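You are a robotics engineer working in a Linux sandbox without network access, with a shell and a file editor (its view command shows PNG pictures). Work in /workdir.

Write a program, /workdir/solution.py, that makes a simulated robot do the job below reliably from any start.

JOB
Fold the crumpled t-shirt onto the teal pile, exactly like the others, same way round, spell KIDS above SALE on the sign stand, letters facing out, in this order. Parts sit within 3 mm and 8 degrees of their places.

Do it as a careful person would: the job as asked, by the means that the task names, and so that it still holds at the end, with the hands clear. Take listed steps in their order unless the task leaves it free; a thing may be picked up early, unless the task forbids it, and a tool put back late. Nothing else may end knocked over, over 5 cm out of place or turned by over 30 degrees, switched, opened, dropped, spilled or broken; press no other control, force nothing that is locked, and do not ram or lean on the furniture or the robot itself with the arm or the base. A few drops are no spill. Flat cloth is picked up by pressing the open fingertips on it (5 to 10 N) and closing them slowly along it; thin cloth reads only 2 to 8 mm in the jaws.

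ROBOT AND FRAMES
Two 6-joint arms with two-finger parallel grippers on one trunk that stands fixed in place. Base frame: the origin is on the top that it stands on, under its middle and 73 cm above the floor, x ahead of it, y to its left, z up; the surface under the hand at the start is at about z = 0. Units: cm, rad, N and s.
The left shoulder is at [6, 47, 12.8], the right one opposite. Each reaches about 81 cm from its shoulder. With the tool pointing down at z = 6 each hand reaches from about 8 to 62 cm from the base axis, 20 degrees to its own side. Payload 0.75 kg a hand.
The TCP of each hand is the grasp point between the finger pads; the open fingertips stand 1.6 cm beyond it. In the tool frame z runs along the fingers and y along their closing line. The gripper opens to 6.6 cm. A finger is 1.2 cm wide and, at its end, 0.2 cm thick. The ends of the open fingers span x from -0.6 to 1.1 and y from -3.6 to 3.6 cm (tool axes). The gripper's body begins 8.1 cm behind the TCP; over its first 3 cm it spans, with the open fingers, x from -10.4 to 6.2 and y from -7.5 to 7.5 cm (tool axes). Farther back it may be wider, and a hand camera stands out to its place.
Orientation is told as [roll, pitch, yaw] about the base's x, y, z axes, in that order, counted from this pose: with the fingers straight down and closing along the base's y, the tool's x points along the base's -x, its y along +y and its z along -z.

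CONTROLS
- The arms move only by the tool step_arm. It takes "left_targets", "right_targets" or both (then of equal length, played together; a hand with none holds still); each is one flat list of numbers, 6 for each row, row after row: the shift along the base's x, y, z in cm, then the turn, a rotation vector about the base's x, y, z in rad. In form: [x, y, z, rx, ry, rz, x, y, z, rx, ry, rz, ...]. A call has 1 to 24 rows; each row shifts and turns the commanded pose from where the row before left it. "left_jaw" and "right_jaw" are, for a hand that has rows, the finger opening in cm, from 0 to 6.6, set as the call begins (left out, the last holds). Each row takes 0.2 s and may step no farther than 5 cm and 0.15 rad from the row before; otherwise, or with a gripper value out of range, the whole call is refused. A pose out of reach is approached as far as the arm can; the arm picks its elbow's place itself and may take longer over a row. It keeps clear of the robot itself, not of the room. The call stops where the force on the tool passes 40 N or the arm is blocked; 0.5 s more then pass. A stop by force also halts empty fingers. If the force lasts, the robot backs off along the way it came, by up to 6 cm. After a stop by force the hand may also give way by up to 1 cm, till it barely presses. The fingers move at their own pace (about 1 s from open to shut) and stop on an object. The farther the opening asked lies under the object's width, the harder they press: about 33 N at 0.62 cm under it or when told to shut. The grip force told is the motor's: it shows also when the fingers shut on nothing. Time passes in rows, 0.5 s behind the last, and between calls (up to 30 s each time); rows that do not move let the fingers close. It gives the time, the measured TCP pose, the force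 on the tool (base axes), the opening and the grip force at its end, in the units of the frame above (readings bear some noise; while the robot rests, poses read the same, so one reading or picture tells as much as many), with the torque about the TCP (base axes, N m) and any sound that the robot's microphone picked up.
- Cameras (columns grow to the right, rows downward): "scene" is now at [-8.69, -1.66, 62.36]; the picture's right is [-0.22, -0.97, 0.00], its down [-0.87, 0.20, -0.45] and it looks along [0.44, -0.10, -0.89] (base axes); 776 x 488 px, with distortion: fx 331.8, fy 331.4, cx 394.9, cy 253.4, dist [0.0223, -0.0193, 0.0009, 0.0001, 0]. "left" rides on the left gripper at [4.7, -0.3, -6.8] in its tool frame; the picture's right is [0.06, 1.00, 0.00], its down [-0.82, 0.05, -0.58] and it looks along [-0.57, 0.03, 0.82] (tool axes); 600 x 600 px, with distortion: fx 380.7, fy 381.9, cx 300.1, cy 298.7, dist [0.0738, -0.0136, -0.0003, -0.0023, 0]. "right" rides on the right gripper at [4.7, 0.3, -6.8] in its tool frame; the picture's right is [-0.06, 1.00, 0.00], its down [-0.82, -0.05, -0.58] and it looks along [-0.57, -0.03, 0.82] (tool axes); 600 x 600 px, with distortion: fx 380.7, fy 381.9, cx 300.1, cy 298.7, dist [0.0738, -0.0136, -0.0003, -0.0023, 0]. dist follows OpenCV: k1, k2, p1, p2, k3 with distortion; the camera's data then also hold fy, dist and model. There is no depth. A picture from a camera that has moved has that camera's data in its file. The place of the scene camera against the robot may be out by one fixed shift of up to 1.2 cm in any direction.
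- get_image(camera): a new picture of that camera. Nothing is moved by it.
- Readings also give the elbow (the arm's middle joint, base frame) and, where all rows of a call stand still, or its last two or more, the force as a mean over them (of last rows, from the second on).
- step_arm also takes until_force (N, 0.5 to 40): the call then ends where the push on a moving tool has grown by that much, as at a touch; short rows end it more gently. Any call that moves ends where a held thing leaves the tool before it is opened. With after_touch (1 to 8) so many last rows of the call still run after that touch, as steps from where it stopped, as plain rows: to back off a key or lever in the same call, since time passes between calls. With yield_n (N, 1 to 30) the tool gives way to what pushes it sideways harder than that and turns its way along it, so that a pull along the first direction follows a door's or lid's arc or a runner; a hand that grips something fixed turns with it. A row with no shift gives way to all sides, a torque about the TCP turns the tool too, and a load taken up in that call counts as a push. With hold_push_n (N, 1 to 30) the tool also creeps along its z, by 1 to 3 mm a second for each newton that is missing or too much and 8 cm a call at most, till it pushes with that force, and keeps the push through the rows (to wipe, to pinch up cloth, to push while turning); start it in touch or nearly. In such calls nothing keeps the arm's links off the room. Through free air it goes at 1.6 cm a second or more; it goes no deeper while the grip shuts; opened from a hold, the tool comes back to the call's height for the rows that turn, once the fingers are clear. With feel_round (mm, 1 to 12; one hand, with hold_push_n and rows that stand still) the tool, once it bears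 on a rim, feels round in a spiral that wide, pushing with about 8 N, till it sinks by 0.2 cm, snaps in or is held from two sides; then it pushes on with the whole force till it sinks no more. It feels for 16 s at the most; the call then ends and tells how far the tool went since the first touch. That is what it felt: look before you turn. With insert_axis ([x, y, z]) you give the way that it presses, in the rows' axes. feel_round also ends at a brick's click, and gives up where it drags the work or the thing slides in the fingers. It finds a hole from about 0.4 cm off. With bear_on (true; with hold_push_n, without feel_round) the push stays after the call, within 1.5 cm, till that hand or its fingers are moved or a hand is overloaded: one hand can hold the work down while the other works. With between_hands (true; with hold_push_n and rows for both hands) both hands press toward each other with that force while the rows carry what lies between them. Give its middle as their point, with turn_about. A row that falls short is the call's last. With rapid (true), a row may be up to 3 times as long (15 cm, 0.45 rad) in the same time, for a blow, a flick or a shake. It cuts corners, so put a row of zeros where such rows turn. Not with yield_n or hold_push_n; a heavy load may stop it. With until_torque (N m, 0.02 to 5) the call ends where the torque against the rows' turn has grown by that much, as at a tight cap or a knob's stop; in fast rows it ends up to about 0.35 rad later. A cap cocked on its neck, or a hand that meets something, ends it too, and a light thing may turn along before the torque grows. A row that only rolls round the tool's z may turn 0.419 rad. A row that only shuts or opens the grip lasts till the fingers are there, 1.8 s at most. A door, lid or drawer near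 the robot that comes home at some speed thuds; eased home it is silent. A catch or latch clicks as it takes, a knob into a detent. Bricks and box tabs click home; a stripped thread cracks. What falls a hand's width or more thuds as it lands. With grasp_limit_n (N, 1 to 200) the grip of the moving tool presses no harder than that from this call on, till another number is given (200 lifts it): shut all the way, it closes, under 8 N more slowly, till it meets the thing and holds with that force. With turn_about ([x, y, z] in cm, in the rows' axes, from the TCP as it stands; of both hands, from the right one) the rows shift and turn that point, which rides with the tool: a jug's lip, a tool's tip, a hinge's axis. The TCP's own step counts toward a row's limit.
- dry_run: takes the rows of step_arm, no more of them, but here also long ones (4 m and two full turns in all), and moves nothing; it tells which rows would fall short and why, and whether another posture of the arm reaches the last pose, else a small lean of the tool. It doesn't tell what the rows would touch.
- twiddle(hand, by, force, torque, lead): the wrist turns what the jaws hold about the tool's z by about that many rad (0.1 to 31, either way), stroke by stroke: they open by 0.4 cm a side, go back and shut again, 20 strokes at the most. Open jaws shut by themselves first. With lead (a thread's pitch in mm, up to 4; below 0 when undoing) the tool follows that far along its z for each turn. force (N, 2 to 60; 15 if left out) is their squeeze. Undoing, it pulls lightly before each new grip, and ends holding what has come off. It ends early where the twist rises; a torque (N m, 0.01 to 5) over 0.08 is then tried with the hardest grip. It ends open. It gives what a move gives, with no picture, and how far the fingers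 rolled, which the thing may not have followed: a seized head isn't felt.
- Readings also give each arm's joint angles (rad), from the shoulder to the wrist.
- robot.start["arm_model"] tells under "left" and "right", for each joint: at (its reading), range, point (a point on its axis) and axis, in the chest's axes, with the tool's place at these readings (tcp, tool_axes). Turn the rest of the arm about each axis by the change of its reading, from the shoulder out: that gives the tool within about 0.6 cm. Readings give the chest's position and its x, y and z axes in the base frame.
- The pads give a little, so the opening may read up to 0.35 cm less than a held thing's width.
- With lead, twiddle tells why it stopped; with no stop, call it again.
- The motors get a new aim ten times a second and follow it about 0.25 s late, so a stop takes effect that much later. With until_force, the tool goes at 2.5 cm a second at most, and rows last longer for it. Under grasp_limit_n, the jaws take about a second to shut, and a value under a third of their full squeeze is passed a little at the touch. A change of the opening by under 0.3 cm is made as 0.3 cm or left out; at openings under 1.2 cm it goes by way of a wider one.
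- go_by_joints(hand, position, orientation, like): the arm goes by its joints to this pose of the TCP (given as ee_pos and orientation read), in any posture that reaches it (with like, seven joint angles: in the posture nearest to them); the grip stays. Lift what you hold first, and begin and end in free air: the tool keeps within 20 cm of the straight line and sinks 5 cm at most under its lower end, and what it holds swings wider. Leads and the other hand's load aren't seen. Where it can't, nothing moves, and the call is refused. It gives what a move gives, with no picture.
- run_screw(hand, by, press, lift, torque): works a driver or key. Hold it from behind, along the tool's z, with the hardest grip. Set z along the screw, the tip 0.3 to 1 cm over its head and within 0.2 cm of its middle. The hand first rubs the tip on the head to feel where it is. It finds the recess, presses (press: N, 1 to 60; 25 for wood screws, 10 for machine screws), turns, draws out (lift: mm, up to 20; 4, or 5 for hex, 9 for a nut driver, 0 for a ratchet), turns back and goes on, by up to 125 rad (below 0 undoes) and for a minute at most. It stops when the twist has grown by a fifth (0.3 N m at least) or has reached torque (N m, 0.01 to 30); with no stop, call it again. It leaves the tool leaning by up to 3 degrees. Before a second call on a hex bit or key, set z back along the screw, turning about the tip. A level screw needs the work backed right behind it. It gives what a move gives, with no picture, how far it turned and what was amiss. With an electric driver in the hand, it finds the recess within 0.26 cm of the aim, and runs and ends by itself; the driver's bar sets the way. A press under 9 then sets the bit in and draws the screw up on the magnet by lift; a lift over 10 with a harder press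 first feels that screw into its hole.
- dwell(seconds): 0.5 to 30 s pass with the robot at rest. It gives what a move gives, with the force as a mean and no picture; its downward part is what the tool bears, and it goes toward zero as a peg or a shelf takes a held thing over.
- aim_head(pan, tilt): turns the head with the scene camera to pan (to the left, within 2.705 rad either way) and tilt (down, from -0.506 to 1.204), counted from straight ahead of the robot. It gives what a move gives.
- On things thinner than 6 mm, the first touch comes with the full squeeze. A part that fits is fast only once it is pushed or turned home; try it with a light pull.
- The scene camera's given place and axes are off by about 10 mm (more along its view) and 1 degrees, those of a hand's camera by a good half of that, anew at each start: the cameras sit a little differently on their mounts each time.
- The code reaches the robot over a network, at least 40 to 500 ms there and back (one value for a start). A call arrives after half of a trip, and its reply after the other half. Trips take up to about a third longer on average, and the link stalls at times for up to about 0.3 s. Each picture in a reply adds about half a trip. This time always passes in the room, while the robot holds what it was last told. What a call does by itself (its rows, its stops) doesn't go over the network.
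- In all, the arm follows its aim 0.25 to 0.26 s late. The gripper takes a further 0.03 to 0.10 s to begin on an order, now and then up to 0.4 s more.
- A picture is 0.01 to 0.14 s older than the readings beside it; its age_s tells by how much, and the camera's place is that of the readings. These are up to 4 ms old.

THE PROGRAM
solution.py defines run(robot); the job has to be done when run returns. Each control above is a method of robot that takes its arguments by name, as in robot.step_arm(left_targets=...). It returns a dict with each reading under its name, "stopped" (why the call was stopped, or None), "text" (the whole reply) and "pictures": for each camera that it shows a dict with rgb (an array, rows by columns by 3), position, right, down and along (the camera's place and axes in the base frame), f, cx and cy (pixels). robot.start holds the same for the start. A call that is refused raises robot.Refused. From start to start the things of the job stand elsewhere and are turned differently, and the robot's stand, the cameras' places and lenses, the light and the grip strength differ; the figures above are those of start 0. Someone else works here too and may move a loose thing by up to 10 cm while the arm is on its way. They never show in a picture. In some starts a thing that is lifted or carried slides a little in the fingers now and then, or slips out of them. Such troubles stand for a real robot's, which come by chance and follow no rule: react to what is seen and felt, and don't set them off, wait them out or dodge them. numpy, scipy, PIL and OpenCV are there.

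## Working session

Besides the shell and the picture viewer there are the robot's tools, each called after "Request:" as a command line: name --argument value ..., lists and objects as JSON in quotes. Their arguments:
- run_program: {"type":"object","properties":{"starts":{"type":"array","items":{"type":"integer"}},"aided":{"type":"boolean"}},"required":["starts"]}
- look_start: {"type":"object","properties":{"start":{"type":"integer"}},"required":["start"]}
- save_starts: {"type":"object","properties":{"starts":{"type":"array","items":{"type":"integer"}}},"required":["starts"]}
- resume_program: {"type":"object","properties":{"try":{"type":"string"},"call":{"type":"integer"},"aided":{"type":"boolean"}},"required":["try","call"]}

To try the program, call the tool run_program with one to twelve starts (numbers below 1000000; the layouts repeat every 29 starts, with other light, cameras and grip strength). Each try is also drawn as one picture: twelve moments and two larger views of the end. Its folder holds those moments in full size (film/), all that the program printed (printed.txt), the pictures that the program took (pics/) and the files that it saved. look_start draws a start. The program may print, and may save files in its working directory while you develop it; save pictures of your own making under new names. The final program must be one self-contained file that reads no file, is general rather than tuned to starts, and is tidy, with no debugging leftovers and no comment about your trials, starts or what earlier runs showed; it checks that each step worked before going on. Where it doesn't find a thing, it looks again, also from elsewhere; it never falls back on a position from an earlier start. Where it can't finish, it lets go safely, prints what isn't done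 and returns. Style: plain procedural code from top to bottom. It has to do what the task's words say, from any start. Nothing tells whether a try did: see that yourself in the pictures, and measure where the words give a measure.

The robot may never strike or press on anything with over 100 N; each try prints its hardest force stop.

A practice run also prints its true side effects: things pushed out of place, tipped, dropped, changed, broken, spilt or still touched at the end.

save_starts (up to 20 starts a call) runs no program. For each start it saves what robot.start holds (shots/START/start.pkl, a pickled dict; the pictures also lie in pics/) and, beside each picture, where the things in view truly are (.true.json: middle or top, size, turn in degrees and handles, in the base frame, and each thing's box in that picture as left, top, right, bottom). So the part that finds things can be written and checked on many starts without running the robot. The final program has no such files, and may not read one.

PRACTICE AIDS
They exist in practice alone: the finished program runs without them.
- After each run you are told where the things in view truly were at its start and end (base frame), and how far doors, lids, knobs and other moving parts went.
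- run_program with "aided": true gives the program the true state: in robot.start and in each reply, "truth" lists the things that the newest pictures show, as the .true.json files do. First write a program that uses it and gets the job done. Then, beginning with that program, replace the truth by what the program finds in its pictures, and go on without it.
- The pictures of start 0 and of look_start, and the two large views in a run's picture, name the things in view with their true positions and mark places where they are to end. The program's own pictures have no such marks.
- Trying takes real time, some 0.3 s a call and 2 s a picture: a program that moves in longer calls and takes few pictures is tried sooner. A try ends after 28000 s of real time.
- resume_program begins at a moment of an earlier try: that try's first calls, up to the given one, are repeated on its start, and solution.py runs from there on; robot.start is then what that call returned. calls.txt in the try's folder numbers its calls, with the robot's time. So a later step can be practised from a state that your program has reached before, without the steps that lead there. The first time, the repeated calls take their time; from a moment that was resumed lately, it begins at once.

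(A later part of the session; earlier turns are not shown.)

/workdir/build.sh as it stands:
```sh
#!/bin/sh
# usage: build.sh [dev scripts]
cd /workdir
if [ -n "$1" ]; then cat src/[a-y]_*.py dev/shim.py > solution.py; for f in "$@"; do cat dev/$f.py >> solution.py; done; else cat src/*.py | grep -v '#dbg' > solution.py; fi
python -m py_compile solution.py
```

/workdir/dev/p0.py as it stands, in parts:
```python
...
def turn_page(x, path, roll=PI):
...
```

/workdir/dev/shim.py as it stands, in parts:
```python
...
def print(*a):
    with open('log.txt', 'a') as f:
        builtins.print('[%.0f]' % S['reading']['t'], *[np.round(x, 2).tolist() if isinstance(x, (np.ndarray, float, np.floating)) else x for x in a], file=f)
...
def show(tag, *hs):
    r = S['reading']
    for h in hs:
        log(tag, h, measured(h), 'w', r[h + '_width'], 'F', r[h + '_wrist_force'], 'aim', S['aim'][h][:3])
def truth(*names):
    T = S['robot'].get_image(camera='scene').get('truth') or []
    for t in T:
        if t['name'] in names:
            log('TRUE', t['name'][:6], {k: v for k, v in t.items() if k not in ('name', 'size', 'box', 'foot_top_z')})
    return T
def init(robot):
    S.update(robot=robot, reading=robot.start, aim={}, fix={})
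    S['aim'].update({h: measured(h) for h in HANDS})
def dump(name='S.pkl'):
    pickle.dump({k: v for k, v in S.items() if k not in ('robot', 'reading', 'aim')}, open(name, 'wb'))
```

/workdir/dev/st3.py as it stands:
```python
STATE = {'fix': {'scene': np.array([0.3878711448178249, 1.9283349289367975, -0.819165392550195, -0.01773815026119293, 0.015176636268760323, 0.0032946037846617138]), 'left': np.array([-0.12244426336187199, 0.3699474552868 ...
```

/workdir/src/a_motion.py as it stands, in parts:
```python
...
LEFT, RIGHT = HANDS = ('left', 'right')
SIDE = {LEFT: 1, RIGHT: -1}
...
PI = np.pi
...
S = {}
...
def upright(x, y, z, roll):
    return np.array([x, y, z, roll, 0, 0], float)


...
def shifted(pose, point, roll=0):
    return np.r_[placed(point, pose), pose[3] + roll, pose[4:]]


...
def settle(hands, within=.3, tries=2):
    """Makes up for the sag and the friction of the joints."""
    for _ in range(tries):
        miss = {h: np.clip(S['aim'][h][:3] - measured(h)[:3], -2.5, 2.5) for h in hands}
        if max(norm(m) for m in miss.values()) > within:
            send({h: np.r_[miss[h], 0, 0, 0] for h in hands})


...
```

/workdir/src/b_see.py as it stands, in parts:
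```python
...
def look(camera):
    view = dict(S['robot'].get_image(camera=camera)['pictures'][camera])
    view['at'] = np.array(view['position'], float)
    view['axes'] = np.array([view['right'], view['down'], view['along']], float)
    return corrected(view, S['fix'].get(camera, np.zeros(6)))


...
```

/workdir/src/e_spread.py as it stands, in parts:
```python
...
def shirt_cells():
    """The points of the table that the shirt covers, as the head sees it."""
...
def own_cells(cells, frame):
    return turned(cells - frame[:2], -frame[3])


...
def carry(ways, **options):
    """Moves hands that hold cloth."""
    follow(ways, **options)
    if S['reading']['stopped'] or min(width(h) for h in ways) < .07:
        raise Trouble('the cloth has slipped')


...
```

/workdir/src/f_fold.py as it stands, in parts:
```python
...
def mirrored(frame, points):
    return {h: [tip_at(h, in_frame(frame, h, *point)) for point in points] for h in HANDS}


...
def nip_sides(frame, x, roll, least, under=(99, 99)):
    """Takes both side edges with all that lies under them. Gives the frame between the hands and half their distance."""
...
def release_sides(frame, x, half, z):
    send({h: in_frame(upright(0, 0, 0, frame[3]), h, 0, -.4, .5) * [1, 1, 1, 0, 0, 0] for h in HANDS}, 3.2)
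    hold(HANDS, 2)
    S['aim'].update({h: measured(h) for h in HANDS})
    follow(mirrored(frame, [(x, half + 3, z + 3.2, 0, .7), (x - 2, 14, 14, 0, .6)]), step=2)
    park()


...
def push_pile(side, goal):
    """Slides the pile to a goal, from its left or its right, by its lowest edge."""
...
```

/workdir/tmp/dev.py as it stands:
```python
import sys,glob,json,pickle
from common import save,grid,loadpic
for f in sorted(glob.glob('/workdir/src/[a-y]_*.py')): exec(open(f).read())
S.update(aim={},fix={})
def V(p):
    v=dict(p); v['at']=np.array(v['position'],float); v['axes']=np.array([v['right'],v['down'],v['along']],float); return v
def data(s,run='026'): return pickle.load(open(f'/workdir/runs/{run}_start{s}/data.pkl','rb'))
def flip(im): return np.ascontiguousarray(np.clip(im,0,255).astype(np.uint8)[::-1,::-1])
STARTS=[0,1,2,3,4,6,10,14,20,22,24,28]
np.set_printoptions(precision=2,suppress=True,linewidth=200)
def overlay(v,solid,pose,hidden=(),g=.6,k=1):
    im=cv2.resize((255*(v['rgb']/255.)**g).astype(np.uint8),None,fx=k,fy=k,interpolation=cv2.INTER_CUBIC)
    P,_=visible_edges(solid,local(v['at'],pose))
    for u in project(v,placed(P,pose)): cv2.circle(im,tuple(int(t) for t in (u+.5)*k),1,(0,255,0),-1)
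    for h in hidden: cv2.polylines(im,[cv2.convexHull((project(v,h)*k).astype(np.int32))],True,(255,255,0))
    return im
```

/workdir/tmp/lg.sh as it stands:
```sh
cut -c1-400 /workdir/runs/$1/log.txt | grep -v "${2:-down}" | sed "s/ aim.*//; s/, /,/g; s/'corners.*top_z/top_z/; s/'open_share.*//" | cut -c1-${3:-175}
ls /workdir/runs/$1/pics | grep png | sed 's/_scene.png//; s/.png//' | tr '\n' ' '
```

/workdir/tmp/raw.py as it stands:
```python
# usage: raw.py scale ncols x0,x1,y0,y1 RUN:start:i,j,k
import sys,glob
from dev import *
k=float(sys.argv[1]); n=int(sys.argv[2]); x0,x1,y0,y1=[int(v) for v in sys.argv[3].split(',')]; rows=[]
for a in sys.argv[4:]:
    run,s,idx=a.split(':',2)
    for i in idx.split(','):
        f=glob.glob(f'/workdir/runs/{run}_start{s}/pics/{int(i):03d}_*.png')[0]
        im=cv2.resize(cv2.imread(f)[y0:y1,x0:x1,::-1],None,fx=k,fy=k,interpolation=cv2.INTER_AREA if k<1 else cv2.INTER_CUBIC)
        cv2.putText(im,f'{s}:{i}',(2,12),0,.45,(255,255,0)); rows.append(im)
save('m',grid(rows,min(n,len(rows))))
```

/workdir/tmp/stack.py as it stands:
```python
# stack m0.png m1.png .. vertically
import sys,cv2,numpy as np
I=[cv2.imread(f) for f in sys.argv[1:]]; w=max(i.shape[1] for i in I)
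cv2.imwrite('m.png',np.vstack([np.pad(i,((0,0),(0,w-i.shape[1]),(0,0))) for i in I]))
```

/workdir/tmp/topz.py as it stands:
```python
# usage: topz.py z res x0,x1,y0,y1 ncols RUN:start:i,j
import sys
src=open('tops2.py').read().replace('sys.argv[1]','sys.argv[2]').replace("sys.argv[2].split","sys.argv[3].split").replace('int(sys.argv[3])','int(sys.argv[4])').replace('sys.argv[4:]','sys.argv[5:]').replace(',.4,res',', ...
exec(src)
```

View /workdir/tmp/m.png

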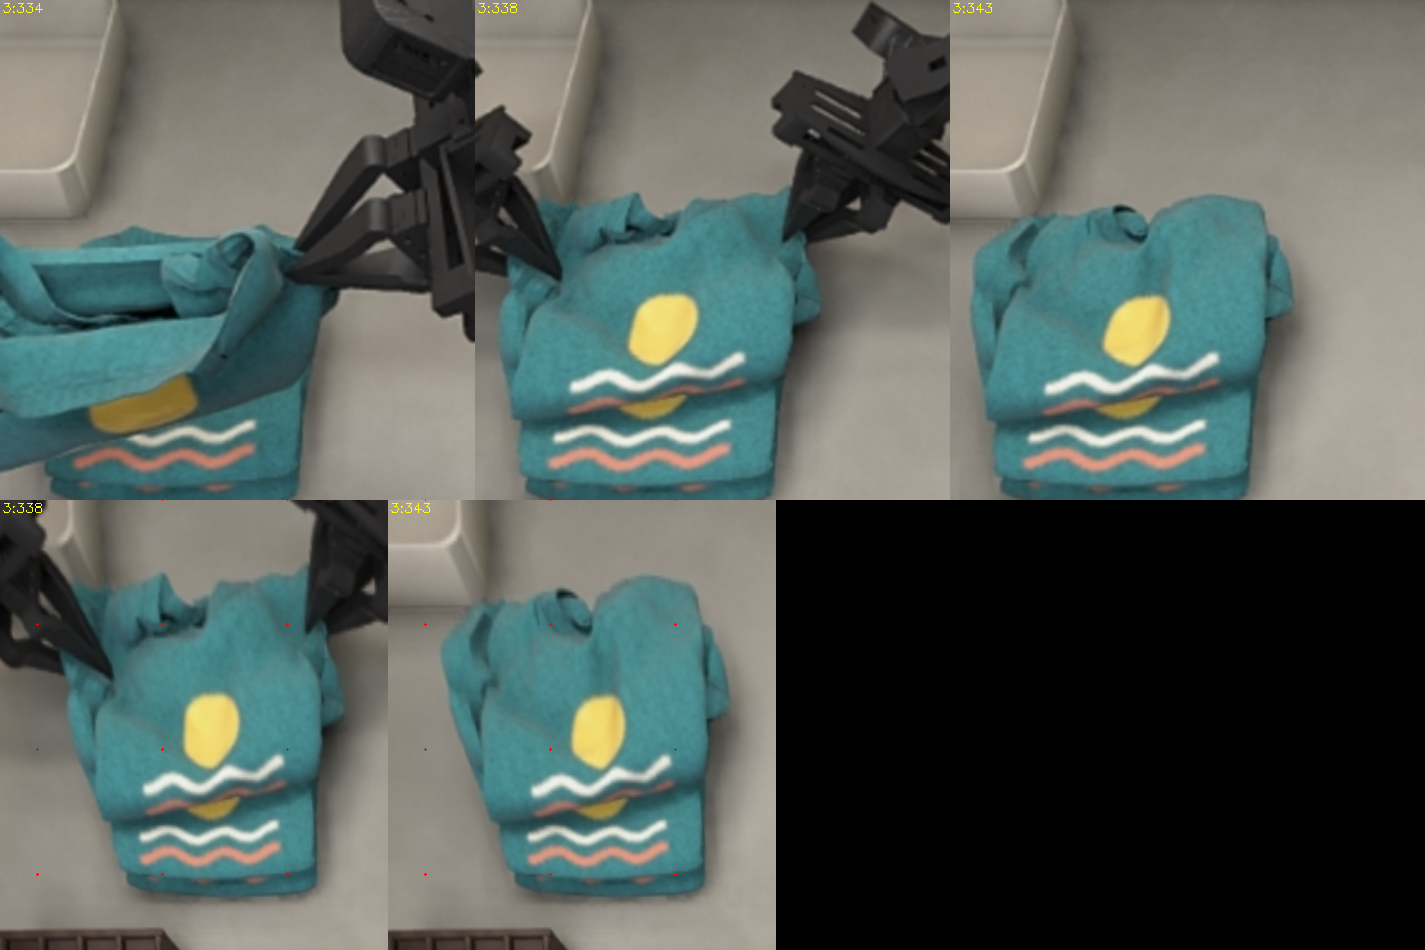

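```bash
cd /workdir/tmp; ls ../runs/038_start3/pics | grep png | tr '\n' ' '; python tops2.py .1 12,62,-30,16 3 038:3:0:9
```

```text
230_scene.png 231_scene.png 240_scene.png 241_scene.png 244_scene.png 245_scene.png 253_scene.png 261_scene.png 263_scene.png 269_scene.png 276_scene.png 282_scene.png 283_scene.png 284_scene.png 285_scene.png 297_scene.png 302_scene.png 311_scene.png 312_scene.png 313_scene.png 314_scene.png 324_scene.png 325_scene.png 328_scene.png 333_scene.png 334_scene.png 
```

View /workdir/tmp/m.png

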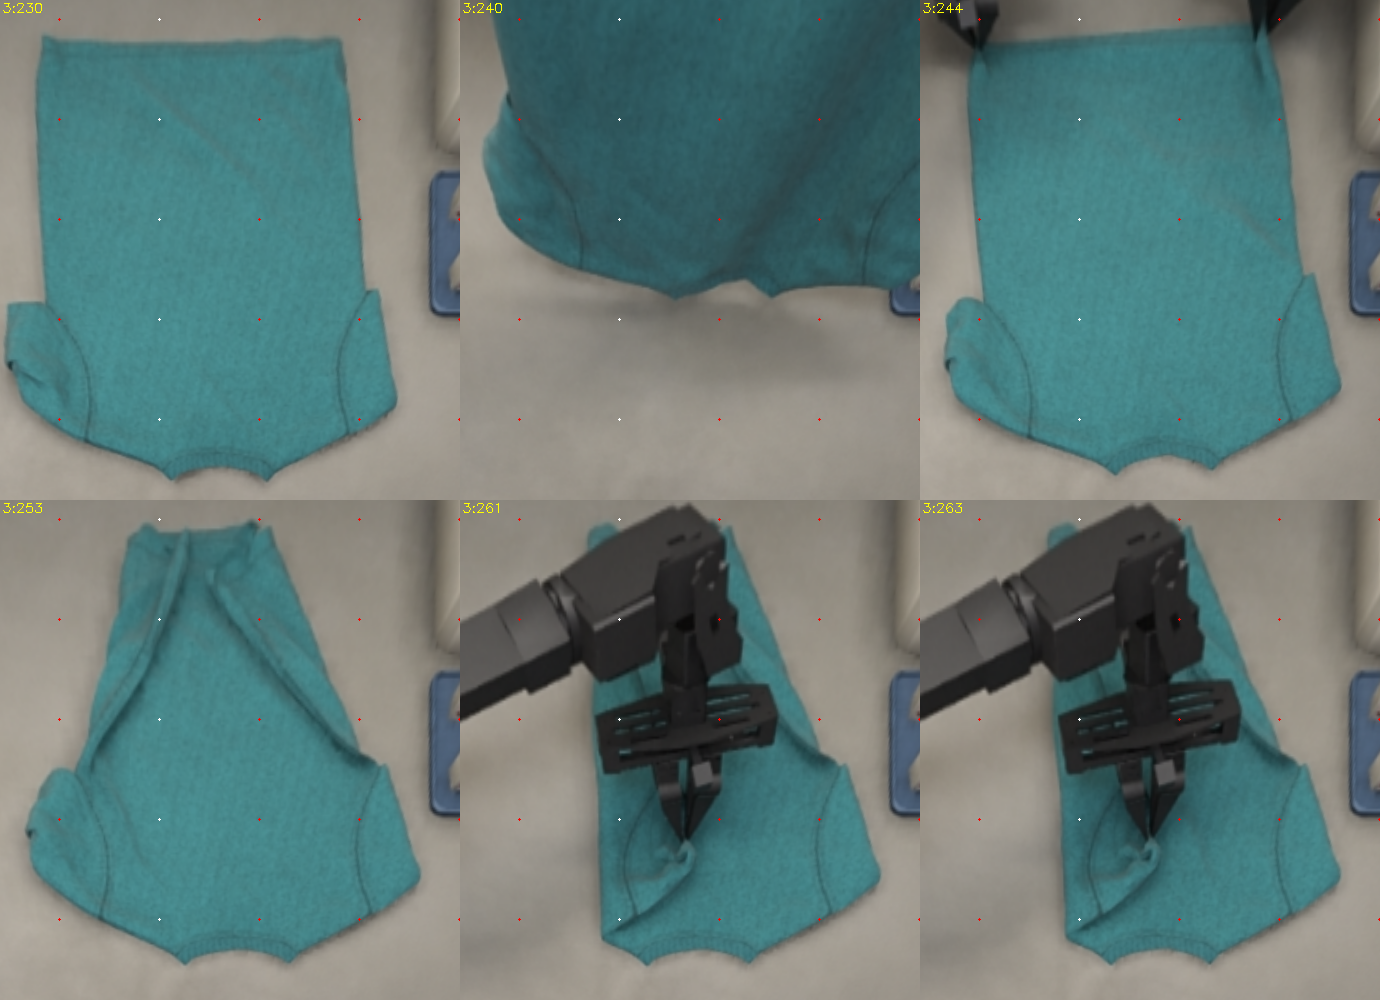

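```bash
cd /workdir/tmp; for r in 032 033 034 035; do echo $r; ls ../runs/${r}_start3/pics | grep png | sed 's/_scene.png//' | tr '\n' ' '; echo; done; cat ../dev/xl.py | head -70; cat ../dev/x5.py | head -60
```

```text
032
230 231 232 240 242 248 261 268 270 276 287 288 289 299 304 305 306 313_left.png 314_right.png 316 317 
033
230 231 232 240 242 248 261 269 276 278 284 298 299 300 310 315 316 325 326 327 337 338 341 345 347_left.png 
034
230 231 232 233 241 243 249 258 271 278 284 297 298 299 308 316 317 326 327 328 339 340 343 347 349_left.png 
035
230 231 232 233 241 243 249 258 272 279 281 287 299 300 301 

def neck_of(own):
    tips = [tip_toward(own[abs(own[:, 1] - 5.5 * side) < 3], PI, 1) for side in (1, -1)]
    return np.mean(tips, 0) - [.5, 0]

def outlines(frame):
    own = own_cells(shirt_cells(), frame)
    print('outline', np.round([[outline(own, s, x) for x in range(2, 48, 4)] for s in (1, -1)], 1), np.percentile(own[abs(own[:, 1]) < 8, 0], [.5, 99.5]))
    return own

def page(frame, half, points):
    return {h: [tip_at(h, in_frame(frame, h, x, half, *rest)) for x, *rest in points] for h in HANDS}

def grip_sides(frame, x, roll, slide=2.2):
    own = own_cells(shirt_cells(), frame)
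    left, right = (outline(own, side, x, 1.5) for side in (1, -1))
    middle, half = shifted(frame, [x, (left - right) / 2, 0]), (left + right) / 2
    print('edges', left, right)
    follow(mirrored(middle, [(4 if roll else 0, 14, 14, roll, .3)]))
    slides = {h: turned([0, -SIDE[h] * np.clip(half - 7.2, 0, slide)], frame[3]) for h in HANDS}
    if nip({h: in_frame(middle, h, 0, half - 1.6, 0, roll, .2) for h in HANDS}, 5, 8, slides):
        raise Trouble('sides')
    return (left - right) / 2, norm((fingertip(LEFT) - fingertip(RIGHT))[:2]) / 2

HALF = 8.2

def fold_in(hand, frame, length, sleeve):
    side = SIDE[hand]
    for attempt in range(3):
        own = own_cells(shirt_cells(), frame) * [1, side]
        if sleeve:
            x = goal = S['sx']
            edge = reach = outline(own, 1, x)
        else:
            near = own[norm(own - own[own.sum(1).argmax()]) < 5]
            x, edge = np.percentile(near, 85, 0) - [1.3, -.6]
            goal, reach = length - 1.7, BODY / 2
        held = 2.4 + .3 * attempt
        spot = in_frame(frame, hand, x, edge - held + 2, 0, 0, .06 * attempt)
        if not nip({hand: spot}, 4, 8, {hand: turned([0, -2 * side], frame[3])}):
            break
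        let_go([hand])
    else:
        raise Trouble('the edge cannot be picked up')
    start, end = np.array([x, edge - held]), np.array([goal, 2 * HALF - reach + held + (.7 if sleeve else -.1)])
    arc = [(*(start + (end - start) * (1 - np.cos(t)) / 2), .4 + .8 * t / PI + .5 * np.sin(t) * (start - end)[1]) for t in np.arange(1, 9) * PI / 8]
    poses = [in_frame(frame, hand, *point) - [0, 0, 0, 0, .07 * i * sleeve, 0] for i, point in enumerate(arc)]
    carry({hand: [tip_at(hand, pose) for pose in poses]}, step=3)
    settle([hand], .4, 1)
    for _ in range(2 * sleeve):
        own = own_cells(shirt_cells(), frame)
        excess = np.mean([outline(own, side, x) for x in range(8, 15)]) - HALF - .2
        print('excess', hand, excess) #dbg
        if excess < .3:
            break
        carry({hand: [S['aim'][hand] + np.r_[turned([0, -side * min(1.7 * excess, 4)], frame[3]), 0, 0, 0, 0]]}, step=1.5)
    show('over', hand) #dbg
    hold([hand], 1, 1.6)
    move(hand, S['aim'][hand] + np.r_[turned([0, -side * 1.5], frame[3]), 4, 0, 0, 0], step=1.5)
    let_go([hand], 3)

def run(robot):
    init(robot); S.update(STATE); dump()
    S['sx'] = 12 if robot.get_image(camera='scene').get('truth') else 14.5
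    print('variant', S['sx'], time.time())
    cells = shirt_cells()
    frame, length = spread_pose(cells, *find_hem(cells))
    fold_sides(frame, length)
    own = outlines(frame)
    length = np.percentile(own[abs(own[:, 1]) < 2, 0], 99.5)
    neck, hem = placed([np.r_[neck_of(own), 0], [length, (outline(own, 1, length - 4) - outline(own, -1, length - 4)) / 2, 0]], frame)
    frame, length = upright(*neck, bearing(hem - neck)), norm(hem - neck)
    print('frame', frame, length)
    truth('teal t-shirt')
    x = length - 3.4
    off, half = grip_sides(frame, x, 0)
    R = (x - 5.2) / 2
    carry(page(frame, half + .4, [(x - R + R * np.cos(t), .6 + 2 * t / PI + (R - 1) * np.sin(t), t, .5 if t < .5 else .75) for t in np.arange(1, 9) * PI / 8]), step=2.5)
    show('over', *HANDS); look('scene')
    hold(HANDS, 1, 2)
    follow(mirrored(frame, [(5.2, 11, 6.5, PI, .7), (8, 14, 14, PI, .6)]), step=2)
    park()
    own = outlines(frame)
```

```bash
cd /workdir/tmp; python tops2.py .16 12,62,-30,16 5 034:3:0:20
```

```text
(no output)
```

View /workdir/tmp/m.png

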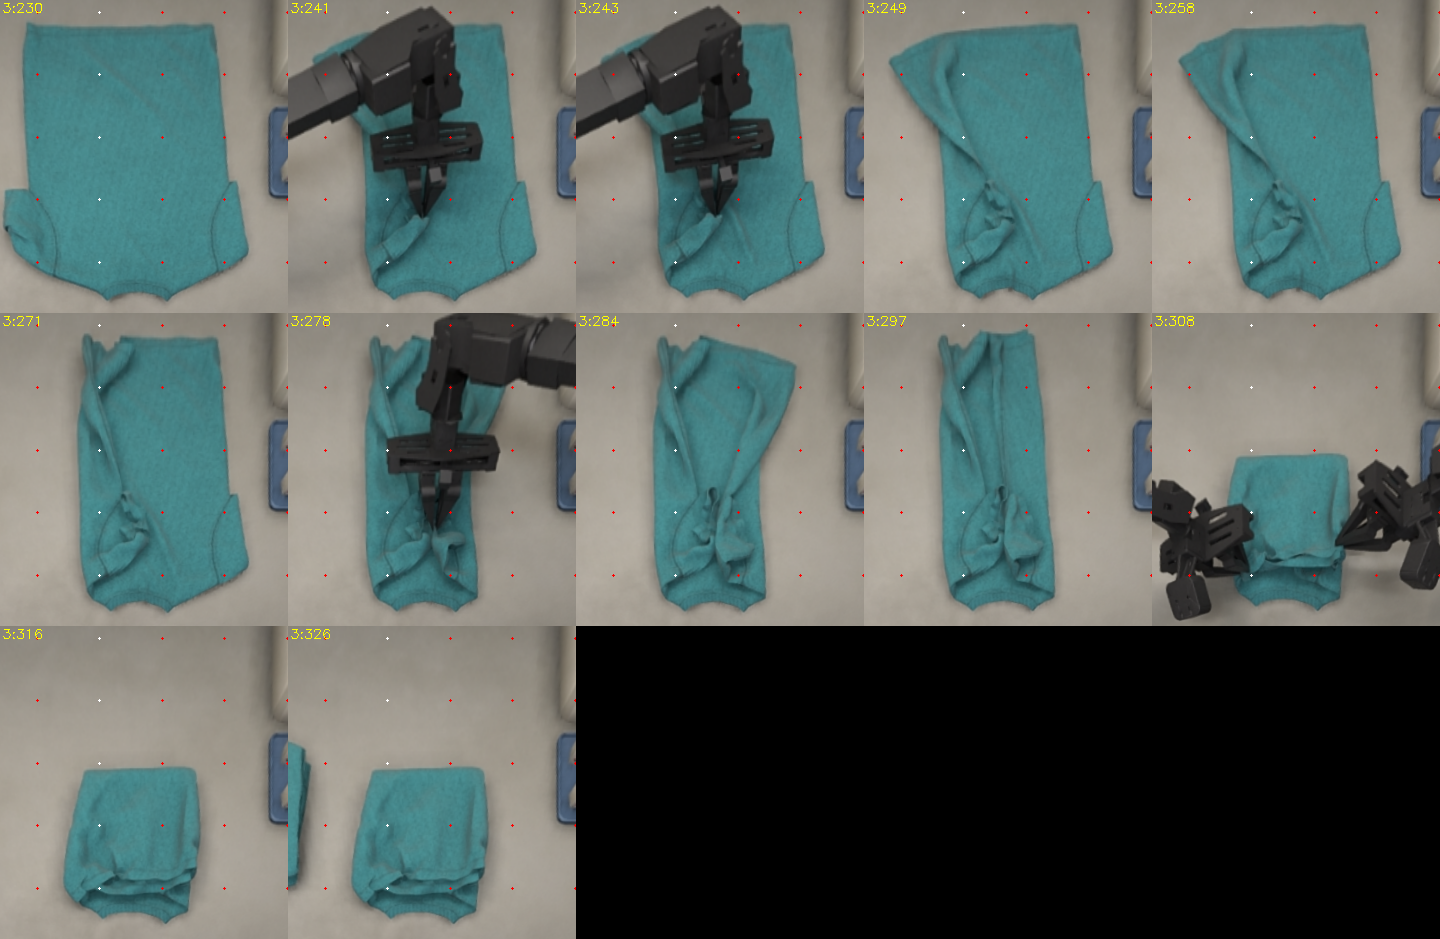

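```bash
cd /workdir; tail -16 runs/043_start3/calls.txt; python - <<'E'
import pickle,numpy as np
print(pickle.load(open('runs/043_start3/S.pkl','rb'))['pile'])
E
cat > dev/p4.py <<'E'

def run(robot):
    init(robot); S.update(STATE); dump()
    S['pile'] = upright(32.34, 16.44, 0, .07)
    S['aim'] = {h: np.r_[S['aim'][h][:3], .07 - SIDE[h] * PI / 2, S['aim'][h][4:]] for h in HANDS}
    fold, x, half = 23.24, 6.6, 9.5
    radius, start = fold - x, -fold / 2 + .5
    carry(mirrored(S['pile'], [(start + .5, half, radius + 7.5, PI / 2, 1)]), step=2.5)
    settle(HANDS, tries=1)
    show('hang', *HANDS); truth('teal t-shirt'); look(LEFT); look(RIGHT)
    lay = [(start + radius * along, half, 6.6 + (radius - 2.5) * up, roll, lean)
           for along, up, roll, lean in ((0, .8, PI / 2, 1), (.3, .76, PI / 2, 1), (.6, .6, PI / 2, 1), (.85, .33, 1.5, .9), (.98, .06, 1.4, .8), (1, .03, .6, .75), (1, 0, -.1, .7))]
    carry(mirrored(S['pile'], lay[:1]), step=2)
    truth('teal t-shirt'); look(RIGHT)
    carry(mirrored(S['pile'], lay[1:5]), step=2)
    truth('teal t-shirt')
    carry(mirrored(S['pile'], lay[5:]), step=2)
    settle(HANDS, tries=1)
    show('laid', *HANDS); look('scene')
    release_sides(S['pile'], start + radius, half, 6.6)
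    truth('teal t-shirt', 'folded teal t-shirt')
E
./build.sh st3 p4
```

```text
284 436.3 s step_arm
285 438.1 s step_arm
286 439.8 s step_arm
287 443.8 s step_arm
288 446.8 s step_arm
289 447.6 s step_arm
290 447.8 s get_image
291 447.9 s get_image
292 451.6 s step_arm
293 452.4 s step_arm
294 452.6 s get_image
295 453.9 s step_arm
296 455.0 s step_arm
297 456.8 s step_arm
298 459.8 s step_arm
299 460.0 s get_image
[3.26365191e+01 4.59233992e+01 0.00000000e+00 2.70061728e-02
 0.00000000e+00 0.00000000e+00]
```

Request:
resume_program --try "043_start3" --call 291 --aided true

```text
start 3: the program ran to its end; ended at 466 s after 18 calls; force stops 0; side effects: sale tee pile was pushed out of place; picture: runs/044_start3/film.png
truly, at the start (base frame, cm): teal t-shirt middle [32.8, -4.9, 3.0], its own corners (two of the hem, then the upper outer ends) [[32.0, 2.2, 0.2], [32.6, -3.3, 0.1], [22.6, -8.5, 0.1], [40.3, 1.1, 0.1]], the middle of its top edge [30.1, -13.6, 0.4], 20% lying open; sign stand middle [36.2, 25.8, 2.7], turned -87.0 degrees; letter block middle [39.9, -35.4, 2.0], turned -87.0 degrees; letter block middle [33.1, -40.6, 2.0], turned -87.0 degrees; letter block middle [39.9, -45.8, 2.0], turned -99.0 degrees; letter block middle [33.1, -30.2, 2.0], turned -83.0 degrees; letter block middle [27.8, -43.1, 1.5], turned -61.0 degrees; letter block middle [39.9, -40.6, 2.0], turned -83.0 degrees; letter block middle [33.1, -35.4, 2.0], turned -99.0 degrees; letter block middle [39.9, -30.2, 2.0], turned -99.0 degrees; folded teal t-shirt middle [31.9, 46.6, 3.1], turned -88.0 degrees; folded teal t-shirt middle [32.3, 46.3, 1.0], turned -89.0 degrees; letter tray middle [36.5, -38.0, 0.6], turned -90.0 degrees; sorting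 tub middle [56.5, 42.0, 3.0], turned -90.0 degrees; orange shorts middle [56.7, -42.9, 3.6], its own corners (two of the hem, then the upper outer ends) [[61.5, -46.9, 0.5], [59.5, -35.9, 0.5], [61.8, -34.2, 3.0], [65.8, -47.2, 0.9]], the middle of its top edge [57.5, -34.4, 4.9], 19% lying open; sorting tub middle [56.5, -42.0, 3.0], turned -90.0 degrees
truly, at the end (base frame, cm): teal t-shirt middle [33.8, 17.7, 6.0], its own corners (two of the hem, then the upper outer ends) [[40.0, 24.9, 5.2], [35.8, 7.2, 6.5], [39.3, 11.0, 6.2], [34.1, 19.9, 5.3]], the middle of its top edge [42.6, 17.7, 4.9], 25% lying open; sign stand middle [10.8, 27.9, 2.7], turned -90.0 degrees; letter block middle [39.9, -35.4, 2.0], turned -87.0 degrees; letter block middle [33.1, -40.6, 2.0], turned -87.0 degrees; letter block middle [39.9, -45.8, 2.0], turned -99.0 degrees; letter block middle [33.1, -30.2, 2.0], turned -83.0 degrees; letter block middle [27.8, -43.1, 1.5], turned -61.0 degrees; letter block middle [39.9, -40.6, 2.0], turned -83.0 degrees; letter block middle [33.1, -35.4, 2.0], turned -99.0 degrees; letter block middle [39.9, -30.2, 2.0], turned -99.0 degrees; letter tray middle [36.5, -38.0, 0.6], turned -90.0 degrees; folded teal t-shirt middle [31.8, 17.5, 3.1], turned -89.0 degrees; folded teal t-shirt middle [31.8, 17.2, 1.0], turned -91.0 degrees; orange shorts middle [56.7, -42.9, 3.6], its own corners (two of the hem, then the upper outer ends) [[61.5, -46.9, 0.5], [59.5, -35.9, 0.5], [61.8, -34.2, 3.0], [65.8, -47.2, 0.9]], the middle of its top edge [57.5, -34.4, 4.9], 19% lying open; sorting tub middle [56.5, 42.0, 3.0], turned -90.0 degrees; sorting tub middle [56.5, -42.0, 3.0], turned -90.0 degrees
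```

```bash
cd /workdir/tmp; sh lg.sh 044_start3 down 260
```

```text
[450] hang left [20.83,26.36,25.21,-1.52,0.06,-1.01] w 0.56 F [2.8,-13.1,0.9]
[450] hang right [22.06,5.12,25.1,1.67,-0.09,0.99] w 0.53 F [1.0,16.9,-1.7]
[450] TRUE teal t {'centre': [21.2,16.4,19.3],top_z': 28.7,'own_corners': [[21.0,22.4,25.7],[22.8,5.7,20.9],[22.1,7.0,25.0],[21.4,18.9,19.8]],'lies_open': 0.14,'neck': [15.5,15.0,24.6]}
[452] TRUE teal t {'centre': [20.5,16.1,14.2],top_z': 24.0,'own_corners': [[20.1,22.5,20.4],[22.1,5.5,16.0],[21.5,6.5,20.3],[20.5,18.7,14.6]],'lies_open': 0.13,'neck': [15.3,14.7,20.1]}
[455] TRUE teal t {'centre': [33.1,16.9,6.6],top_z': 13.3,'own_corners': [[36.8,22.6,9.3],[35.9,6.1,6.1],[37.6,8.4,9.0],[34.2,19.5,4.9]],'lies_open': 0.19,'neck': [31.3,15.2,9.7]}
[459] laid left [36.85,27.03,7.73,0.13,0.02,-0.7] w 0.56 F [-2.2,-8.1,1.0]
[459] laid right [38.23,6.5,8.14,0.01,-0.06,0.67] w 0.56 F [-2.8,5.0,1.0]
[466] TRUE teal t {'centre': [33.8,17.7,6.0],top_z': 8.9,'own_corners': [[40.0,24.9,5.2],[35.8,7.2,6.5],[39.3,11.0,6.2],[34.1,19.9,5.3]],'lies_open': 0.25,'neck': [42.6,17.7,4.9]}
[466] TRUE folded {'centre': [31.8,17.5,3.1],'yaw': -89.0,'tilt': 0}
[466] TRUE folded {'centre': [31.8,17.2,1.0],'yaw': -91.0,'tilt': 0}
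338 341 342_left 343_right 345 346_right 348 351 356 
```

```bash
cd /workdir/tmp; python raw.py 2.2 4 240,410,130,320 044:3:341,348,351,356; cp m.png m0.png; python topz.py 6.5 .09 14,50,2,33 1 044:3:356; python - <<'E'
import cv2,numpy as np
d='../runs/044_start3/pics/'
a=[cv2.resize(cv2.imread(d+f),(400,400)) for f in ('343_right.png','346_right.png')]
m=cv2.imread('m.png'); m=cv2.resize(m,(int(m.shape[1]*400/m.shape[0]),400))
cv2.imwrite('m1.png',np.hstack(a+[m]))
E
python stack.py m0.png m1.png
```

```text
(no output)
```

View /workdir/tmp/m.png

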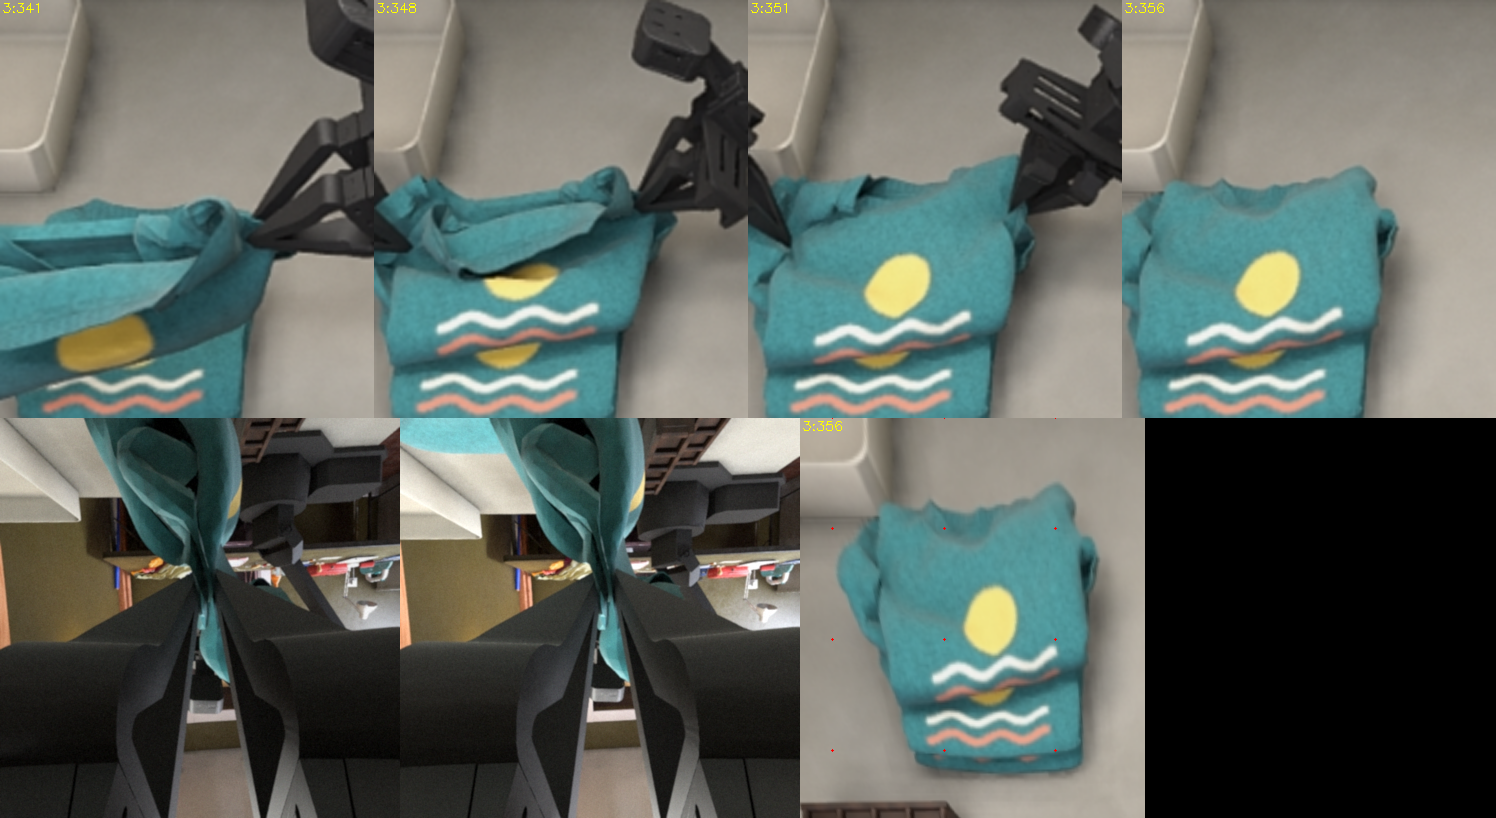

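```bash
cd /workdir
cat > dev/p1.py <<'E'

def run(robot):
    init(robot); S.update(STATE); dump()
    turn_page(4.2, [(5, .8, 3.5, PI - .4, .5), (8, 1, 9, PI - 1.1, .75), (14, 1, 14, PI / 2, .75), (23, 1, 17, PI / 2, .75), (-9, -.5, 16, PI / 2, .75), (-4, -1, 12.5, PI / 2, .75),
                    (-1.5, .3, 8, 1.4, .75), (-.3, 1.7, 4.5, 1.2, .75), (0, 1.7, 3.8, .5, .75), (0, 1.6, 3.2, -.1, .75)])
E
./build.sh st3 p0 p1
```

```text
(no output)
```

Request:
resume_program --try "038_start3" --call 248

```text
start 3: the program ran to its end; ended at 412 s after 20 calls; force stops 0; side effects: none; picture: runs/045_start3/film.png
truly, at the start (base frame, cm): teal t-shirt middle [32.8, -4.9, 3.0], its own corners (two of the hem, then the upper outer ends) [[32.0, 2.2, 0.2], [32.6, -3.3, 0.1], [22.6, -8.5, 0.1], [40.3, 1.1, 0.1]], the middle of its top edge [30.1, -13.6, 0.4], 20% lying open; sign stand middle [36.2, 25.8, 2.7], turned -87.0 degrees; letter block middle [39.9, -35.4, 2.0], turned -87.0 degrees; letter block middle [33.1, -40.6, 2.0], turned -87.0 degrees; letter block middle [39.9, -45.8, 2.0], turned -99.0 degrees; letter block middle [33.1, -30.2, 2.0], turned -83.0 degrees; letter block middle [27.8, -43.1, 1.5], turned -61.0 degrees; letter block middle [39.9, -40.6, 2.0], turned -83.0 degrees; letter block middle [33.1, -35.4, 2.0], turned -99.0 degrees; letter block middle [39.9, -30.2, 2.0], turned -99.0 degrees; folded teal t-shirt middle [31.9, 46.6, 3.1], turned -88.0 degrees; folded teal t-shirt middle [32.3, 46.3, 1.0], turned -89.0 degrees; letter tray middle [36.5, -38.0, 0.6], turned -90.0 degrees; sorting tub middle [56.5, 42.0, 3.0], turned -90.0 degrees; orange shorts middle [56.7, -42.9, 3.6], its own corners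 (two of the hem, then the upper outer ends) [[61.5, -46.9, 0.5], [59.5, -35.9, 0.5], [61.8, -34.2, 3.0], [65.8, -47.2, 0.9]], the middle of its top edge [57.5, -34.4, 4.9], 19% lying open; sorting tub middle [56.5, -42.0, 3.0], turned -90.0 degrees
truly, at the end (base frame, cm): teal t-shirt middle [48.1, -4.3, 1.5], its own corners (two of the hem, then the upper outer ends) [[54.6, -3.0, 1.1], [50.5, -4.5, 0.8], [54.2, -8.4, 2.5], [48.4, 1.6, 1.0]], the middle of its top edge [59.5, -3.1, 0.2], 30% lying open; sign stand middle [10.8, 27.9, 2.7], turned -90.0 degrees; letter block middle [39.9, -35.4, 2.0], turned -87.0 degrees; letter block middle [33.1, -40.6, 2.0], turned -87.0 degrees; letter block middle [39.9, -45.8, 2.0], turned -99.0 degrees; letter block middle [33.1, -30.2, 2.0], turned -83.0 degrees; letter block middle [27.8, -43.1, 1.5], turned -61.0 degrees; letter block middle [39.9, -40.6, 2.0], turned -83.0 degrees; letter block middle [33.1, -35.4, 2.0], turned -99.0 degrees; letter block middle [39.9, -30.2, 2.0], turned -99.0 degrees; folded teal t-shirt middle [31.9, 46.6, 3.1], turned -88.0 degrees; folded teal t-shirt middle [32.3, 46.3, 1.0], turned -89.0 degrees; letter tray middle [36.5, -38.0, 0.6], turned -90.0 degrees; orange shorts middle [56.7, -42.9, 3.6], its own corners (two of the hem, then the upper outer ends) [[61.5, -46.9, 0.5], [59.5, -35.9, 0.5], [61.8, -34.2, 3.0], [65.8, -47.2, 0.9]], the middle of its top edge [57.5, -34.4, 4.9], 19% lying open; sorting tub middle [56.5, 42.0, 3.0], turned -90.0 degrees; sorting tub middle [56.5, -42.0, 3.0], turned -90.0 degrees
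```

```bash
cd /workdir/tmp; sh lg.sh 045_start3 down; python tops2.py .1 25,70,-22,14 3 045:3:2: 2>&1 | tail -2
```

```text
[379] outline [[9.0,9.3,9.1,9.0,8.7,8.9,8.8,8.4,8.2,8.1,7.2,0.0],[10.1,10.1,9.7,9.1,8.6,8.3,8.1,8.6,8.8,8.5,7.2,0.0]] [0.78,43.32]
[392] nip left [19.53,-1.01,2.57,-3.05,0.01,-0.19] w 0.36 F [-1.6,5.5,4.5]
[392] nip right [20.52,-15.3,1.92,3.25,-0.05,0.19] w 0.31 F [-1.2,-4.6,7.3]
[404] over left [54.61,5.07,4.33,0.2,0.06,-0.72] w 0.34 F [-7.7,4.2,0.3]
[404] over right [56.59,-13.64,4.07,0.01,-0.1,0.73] w 0.34 F [-3.8,-0.8,-0.7]
[411] outline [[0.0,0.0,0.0,0.0,0.0,0.0,10.7,10.5,10.6,10.8,10.4,9.6],[0.0,0.0,0.0,0.0,0.0,0.0,10.5,10.0,9.5,9.7,10.2,9.6]] [23.45,45.93]
290 291 301 304 309 310 
```

View /workdir/tmp/m.png

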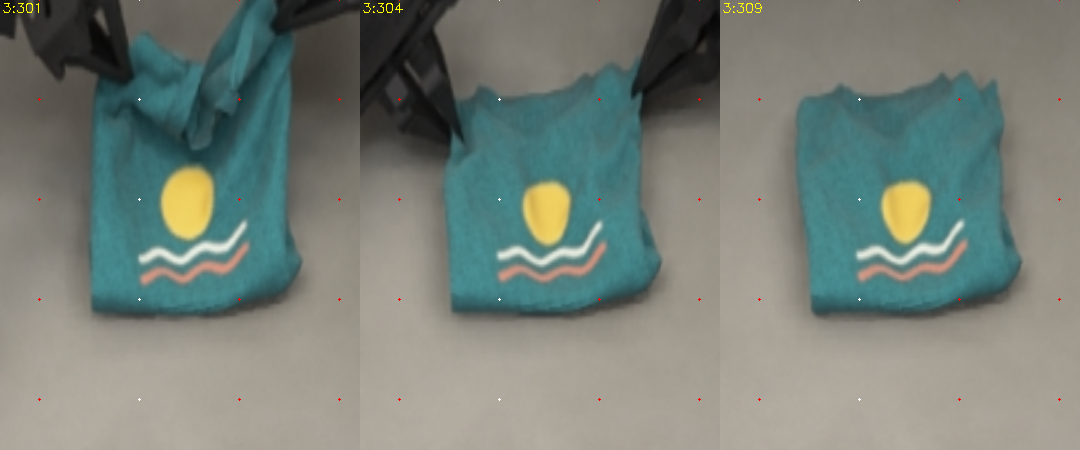

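```bash
cd /workdir; tail -2 runs/045_start3/calls.txt
cat > dev/p5.py <<'E'

FRAME, LENGTH = upright(15.79, -8.26, 0, .1), 41.4

def run(robot):
    init(robot); S.update(STATE); dump()
    frame = FRAME
    own = own_cells(shirt_cells(), frame)
    fold = np.percentile(own[abs(own[:, 1]) < 8, 0], .5) - .7
    push_pile(1, shifted(frame, [fold - 13.2, 0, 0]))
    S['pile'] = pile = shifted(frame, [fold - 13.2, 0, 0])
    T = truth('folded teal t-shirt', 'teal t-shirt')
    top = max([t for t in T if t['name'].startswith('folded')], key=lambda t: t['centre'][2])
    S['pile'] = pile = upright(*top['centre'][:2], 0, np.radians(top['yaw'] + 90))
    x = fold + 2.6
    middle, half = nip_sides(frame, x, 0, .4)
    half += .5
    carry(mirrored(middle, [(x - 1, half, 4, -.3, .5), (x - 4, half, 9, -.7, .75), (x - 8, half, 12, -.8, .75)]), step=2)
    truth('folded teal t-shirt', 'teal t-shirt')
    carry(mirrored(pile, [(-2, half, 12.5, -.8, .75)]), step=2)
    truth('folded teal t-shirt', 'teal t-shirt')
    carry(mirrored(pile, [(-6, half, 9.5, -.5, .75), (-8.9, half, 6.4, 0, .75)]), step=2)
    settle(HANDS, tries=1)
    show('laid', *HANDS); look('scene')
    release_sides(pile, -8.9, half, 6.4)
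    truth('teal t-shirt', 'folded teal t-shirt')
E
sed -i 's/follow(mirrored(frame, \[(x, half + 3, z + 3.2, 0, .7), (x - 2, 14, 14, 0, .6)\]), step=2)/follow(mirrored(frame, [(x, half + 3, z + 3.2, 0, .7), (x, 14, z + 10, 0, .6)]), step=2)/' src/f_fold.py
./build.sh st3 p5
```

```text
267 411.4 s get_image
268 411.7 s get_image
```

Request:
resume_program --try "045_start3" --call 268 --aided true

```text
start 3: the program crashed; ended at 441 s after 18 calls; force stops 4, the hardest at 40 N; side effects: sale tee pile was pushed out of place; picture: runs/046_start3/film.png
truly, at the start (base frame, cm): teal t-shirt middle [32.8, -4.9, 3.0], its own corners (two of the hem, then the upper outer ends) [[32.0, 2.2, 0.2], [32.6, -3.3, 0.1], [22.6, -8.5, 0.1], [40.3, 1.1, 0.1]], the middle of its top edge [30.1, -13.6, 0.4], 20% lying open; sign stand middle [36.2, 25.8, 2.7], turned -87.0 degrees; letter block middle [39.9, -35.4, 2.0], turned -87.0 degrees; letter block middle [33.1, -40.6, 2.0], turned -87.0 degrees; letter block middle [39.9, -45.8, 2.0], turned -99.0 degrees; letter block middle [33.1, -30.2, 2.0], turned -83.0 degrees; letter block middle [27.8, -43.1, 1.5], turned -61.0 degrees; letter block middle [39.9, -40.6, 2.0], turned -83.0 degrees; letter block middle [33.1, -35.4, 2.0], turned -99.0 degrees; letter block middle [39.9, -30.2, 2.0], turned -99.0 degrees; folded teal t-shirt middle [31.9, 46.6, 3.1], turned -88.0 degrees; folded teal t-shirt middle [32.3, 46.3, 1.0], turned -89.0 degrees; letter tray middle [36.5, -38.0, 0.6], turned -90.0 degrees; sorting tub middle [56.5, 42.0, 3.0], turned -90.0 degrees; orange shorts middle [56.7, -42.9, 3.6], its own corners (two of the hem, then the upper outer ends) [[61.5, -46.9,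 0.5], [59.5, -35.9, 0.5], [61.8, -34.2, 3.0], [65.8, -47.2, 0.9]], the middle of its top edge [57.5, -34.4, 4.9], 19% lying open; sorting tub middle [56.5, -42.0, 3.0], turned -90.0 degrees
truly, at the end (base frame, cm): teal t-shirt middle [48.1, -4.3, 1.5], its own corners (two of the hem, then the upper outer ends) [[54.6, -3.0, 1.1], [50.5, -4.5, 0.8], [54.2, -8.4, 2.5], [48.4, 1.6, 1.0]], the middle of its top edge [59.5, -3.1, 0.2], 30% lying open; sign stand middle [10.8, 27.9, 2.7], turned -90.0 degrees; letter block middle [39.9, -35.4, 2.0], turned -87.0 degrees; letter block middle [33.1, -40.6, 2.0], turned -87.0 degrees; letter block middle [39.9, -45.8, 2.0], turned -99.0 degrees; letter block middle [33.1, -30.2, 2.0], turned -83.0 degrees; letter block middle [27.8, -43.1, 1.5], turned -61.0 degrees; letter block middle [39.9, -40.6, 2.0], turned -83.0 degrees; letter block middle [33.1, -35.4, 2.0], turned -99.0 degrees; letter block middle [39.9, -30.2, 2.0], turned -99.0 degrees; letter tray middle [36.5, -38.0, 0.6], turned -90.0 degrees; orange shorts middle [56.7, -42.9, 3.6], its own corners (two of the hem, then the upper outer ends) [[61.5, -46.9, 0.5], [59.5, -35.9, 0.5], [61.8, -34.2, 3.0], [65.8, -47.2, 0.9]], the middle of its top edge [57.5, -34.4, 4.9], 19% lying open; sorting tub middle [56.5, 42.0, 3.0], turned -90.0 degrees
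Traceback (most recent call last):
  File "solution.py", line 1049, in run
    top = max([t for t in T if t['name'].startswith('folded')], key=lambda t: t['centre'][2])
ValueError: max() iterable argument is empty
```

```bash
cd /workdir/tmp; sh lg.sh 046_start3 down 260
```

```text
[423] STOP stopped in row 22 (left hand): F at 40 N  [] [31.64,29.42,2.56,1.43,-0.08,-0.41]
[427] STOP stopped in row 9 (left hand): F at 40 N  [] [28.94,21.13,2.59,1.44,-0.07,-0.43]
[429] STOP stopped in row 6 (left hand): F at 40 N  [] [28.01,17.2,2.66,1.49,-0.05,-0.45]
[432] STOP stopped in row 8 (left hand): F at 40 N  [] [26.49,11.4,2.7,1.57,-0.02,-0.44]
[435] pushed left [24.27,3.67,2.64,1.69,0.05,-0.44] w 6.61 F [-1.7,4.1,0.2]
[441] TRUE teal t {'centre': [48.1,-4.3,1.5],top_z': 4.3,'own_corners': [[54.6,-3.0,1.1],[50.5,-4.5,0.8],[54.2,-8.4,2.5],[48.4,1.6,1.0]],'lies_open': 0.3,'neck': [59.5,-3.1,0.2]}
312 313 331 
```

```bash
cd /workdir/tmp; python tops2.py .12 5,65,-25,40 1 046:3:331; head -20 ../runs/046_start3/stops.txt | cut -c1-300; tail -1 ../runs/046_start3/calls.txt
```

```text
t: 423.4
left_ee_pos: [31.64, 29.42, 2.56]
left_orientation: [0.019, 0.42, 1.436]
left_wrist_force: [1.6, -0.2, -0.5]
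left_ft_torque: [0.04, -0.09, 0.03]
left_width: 6.61
left_finger_force: 0.1
left_joint angles: [0.339, 0.065, 0.0, 2.309, 0.602, 0.794, 1.337]
left_elbow: [13.42, 44.38, 42.41]
right_ee_pos: [24.39, -43.7, 32.97]
right_orientation: [0.017, -0.007, 0.023]
right_wrist_force: [0.5, -1.0, -0.8]
right_ft_torque: [0.03, -0.04, 0.04]
right_width: 3.22
right_finger_force: 0.1
right_joint angles: [0.161, -0.508, 0.0, 1.702, 0.017, 1.939, 0.143]
right_elbow: [-3.3, -48.48, 41.9]
left joints allow a turn about the tool's z of: [4.363, -1.571]
chest position: [0.01, -0.01, 12.81]
chest axes: [[1.0, 0.0, 0.0], [0.0, 1.0, 0.0], [0.0, 0.0, 1.0]]
286 441.0 s get_image
```

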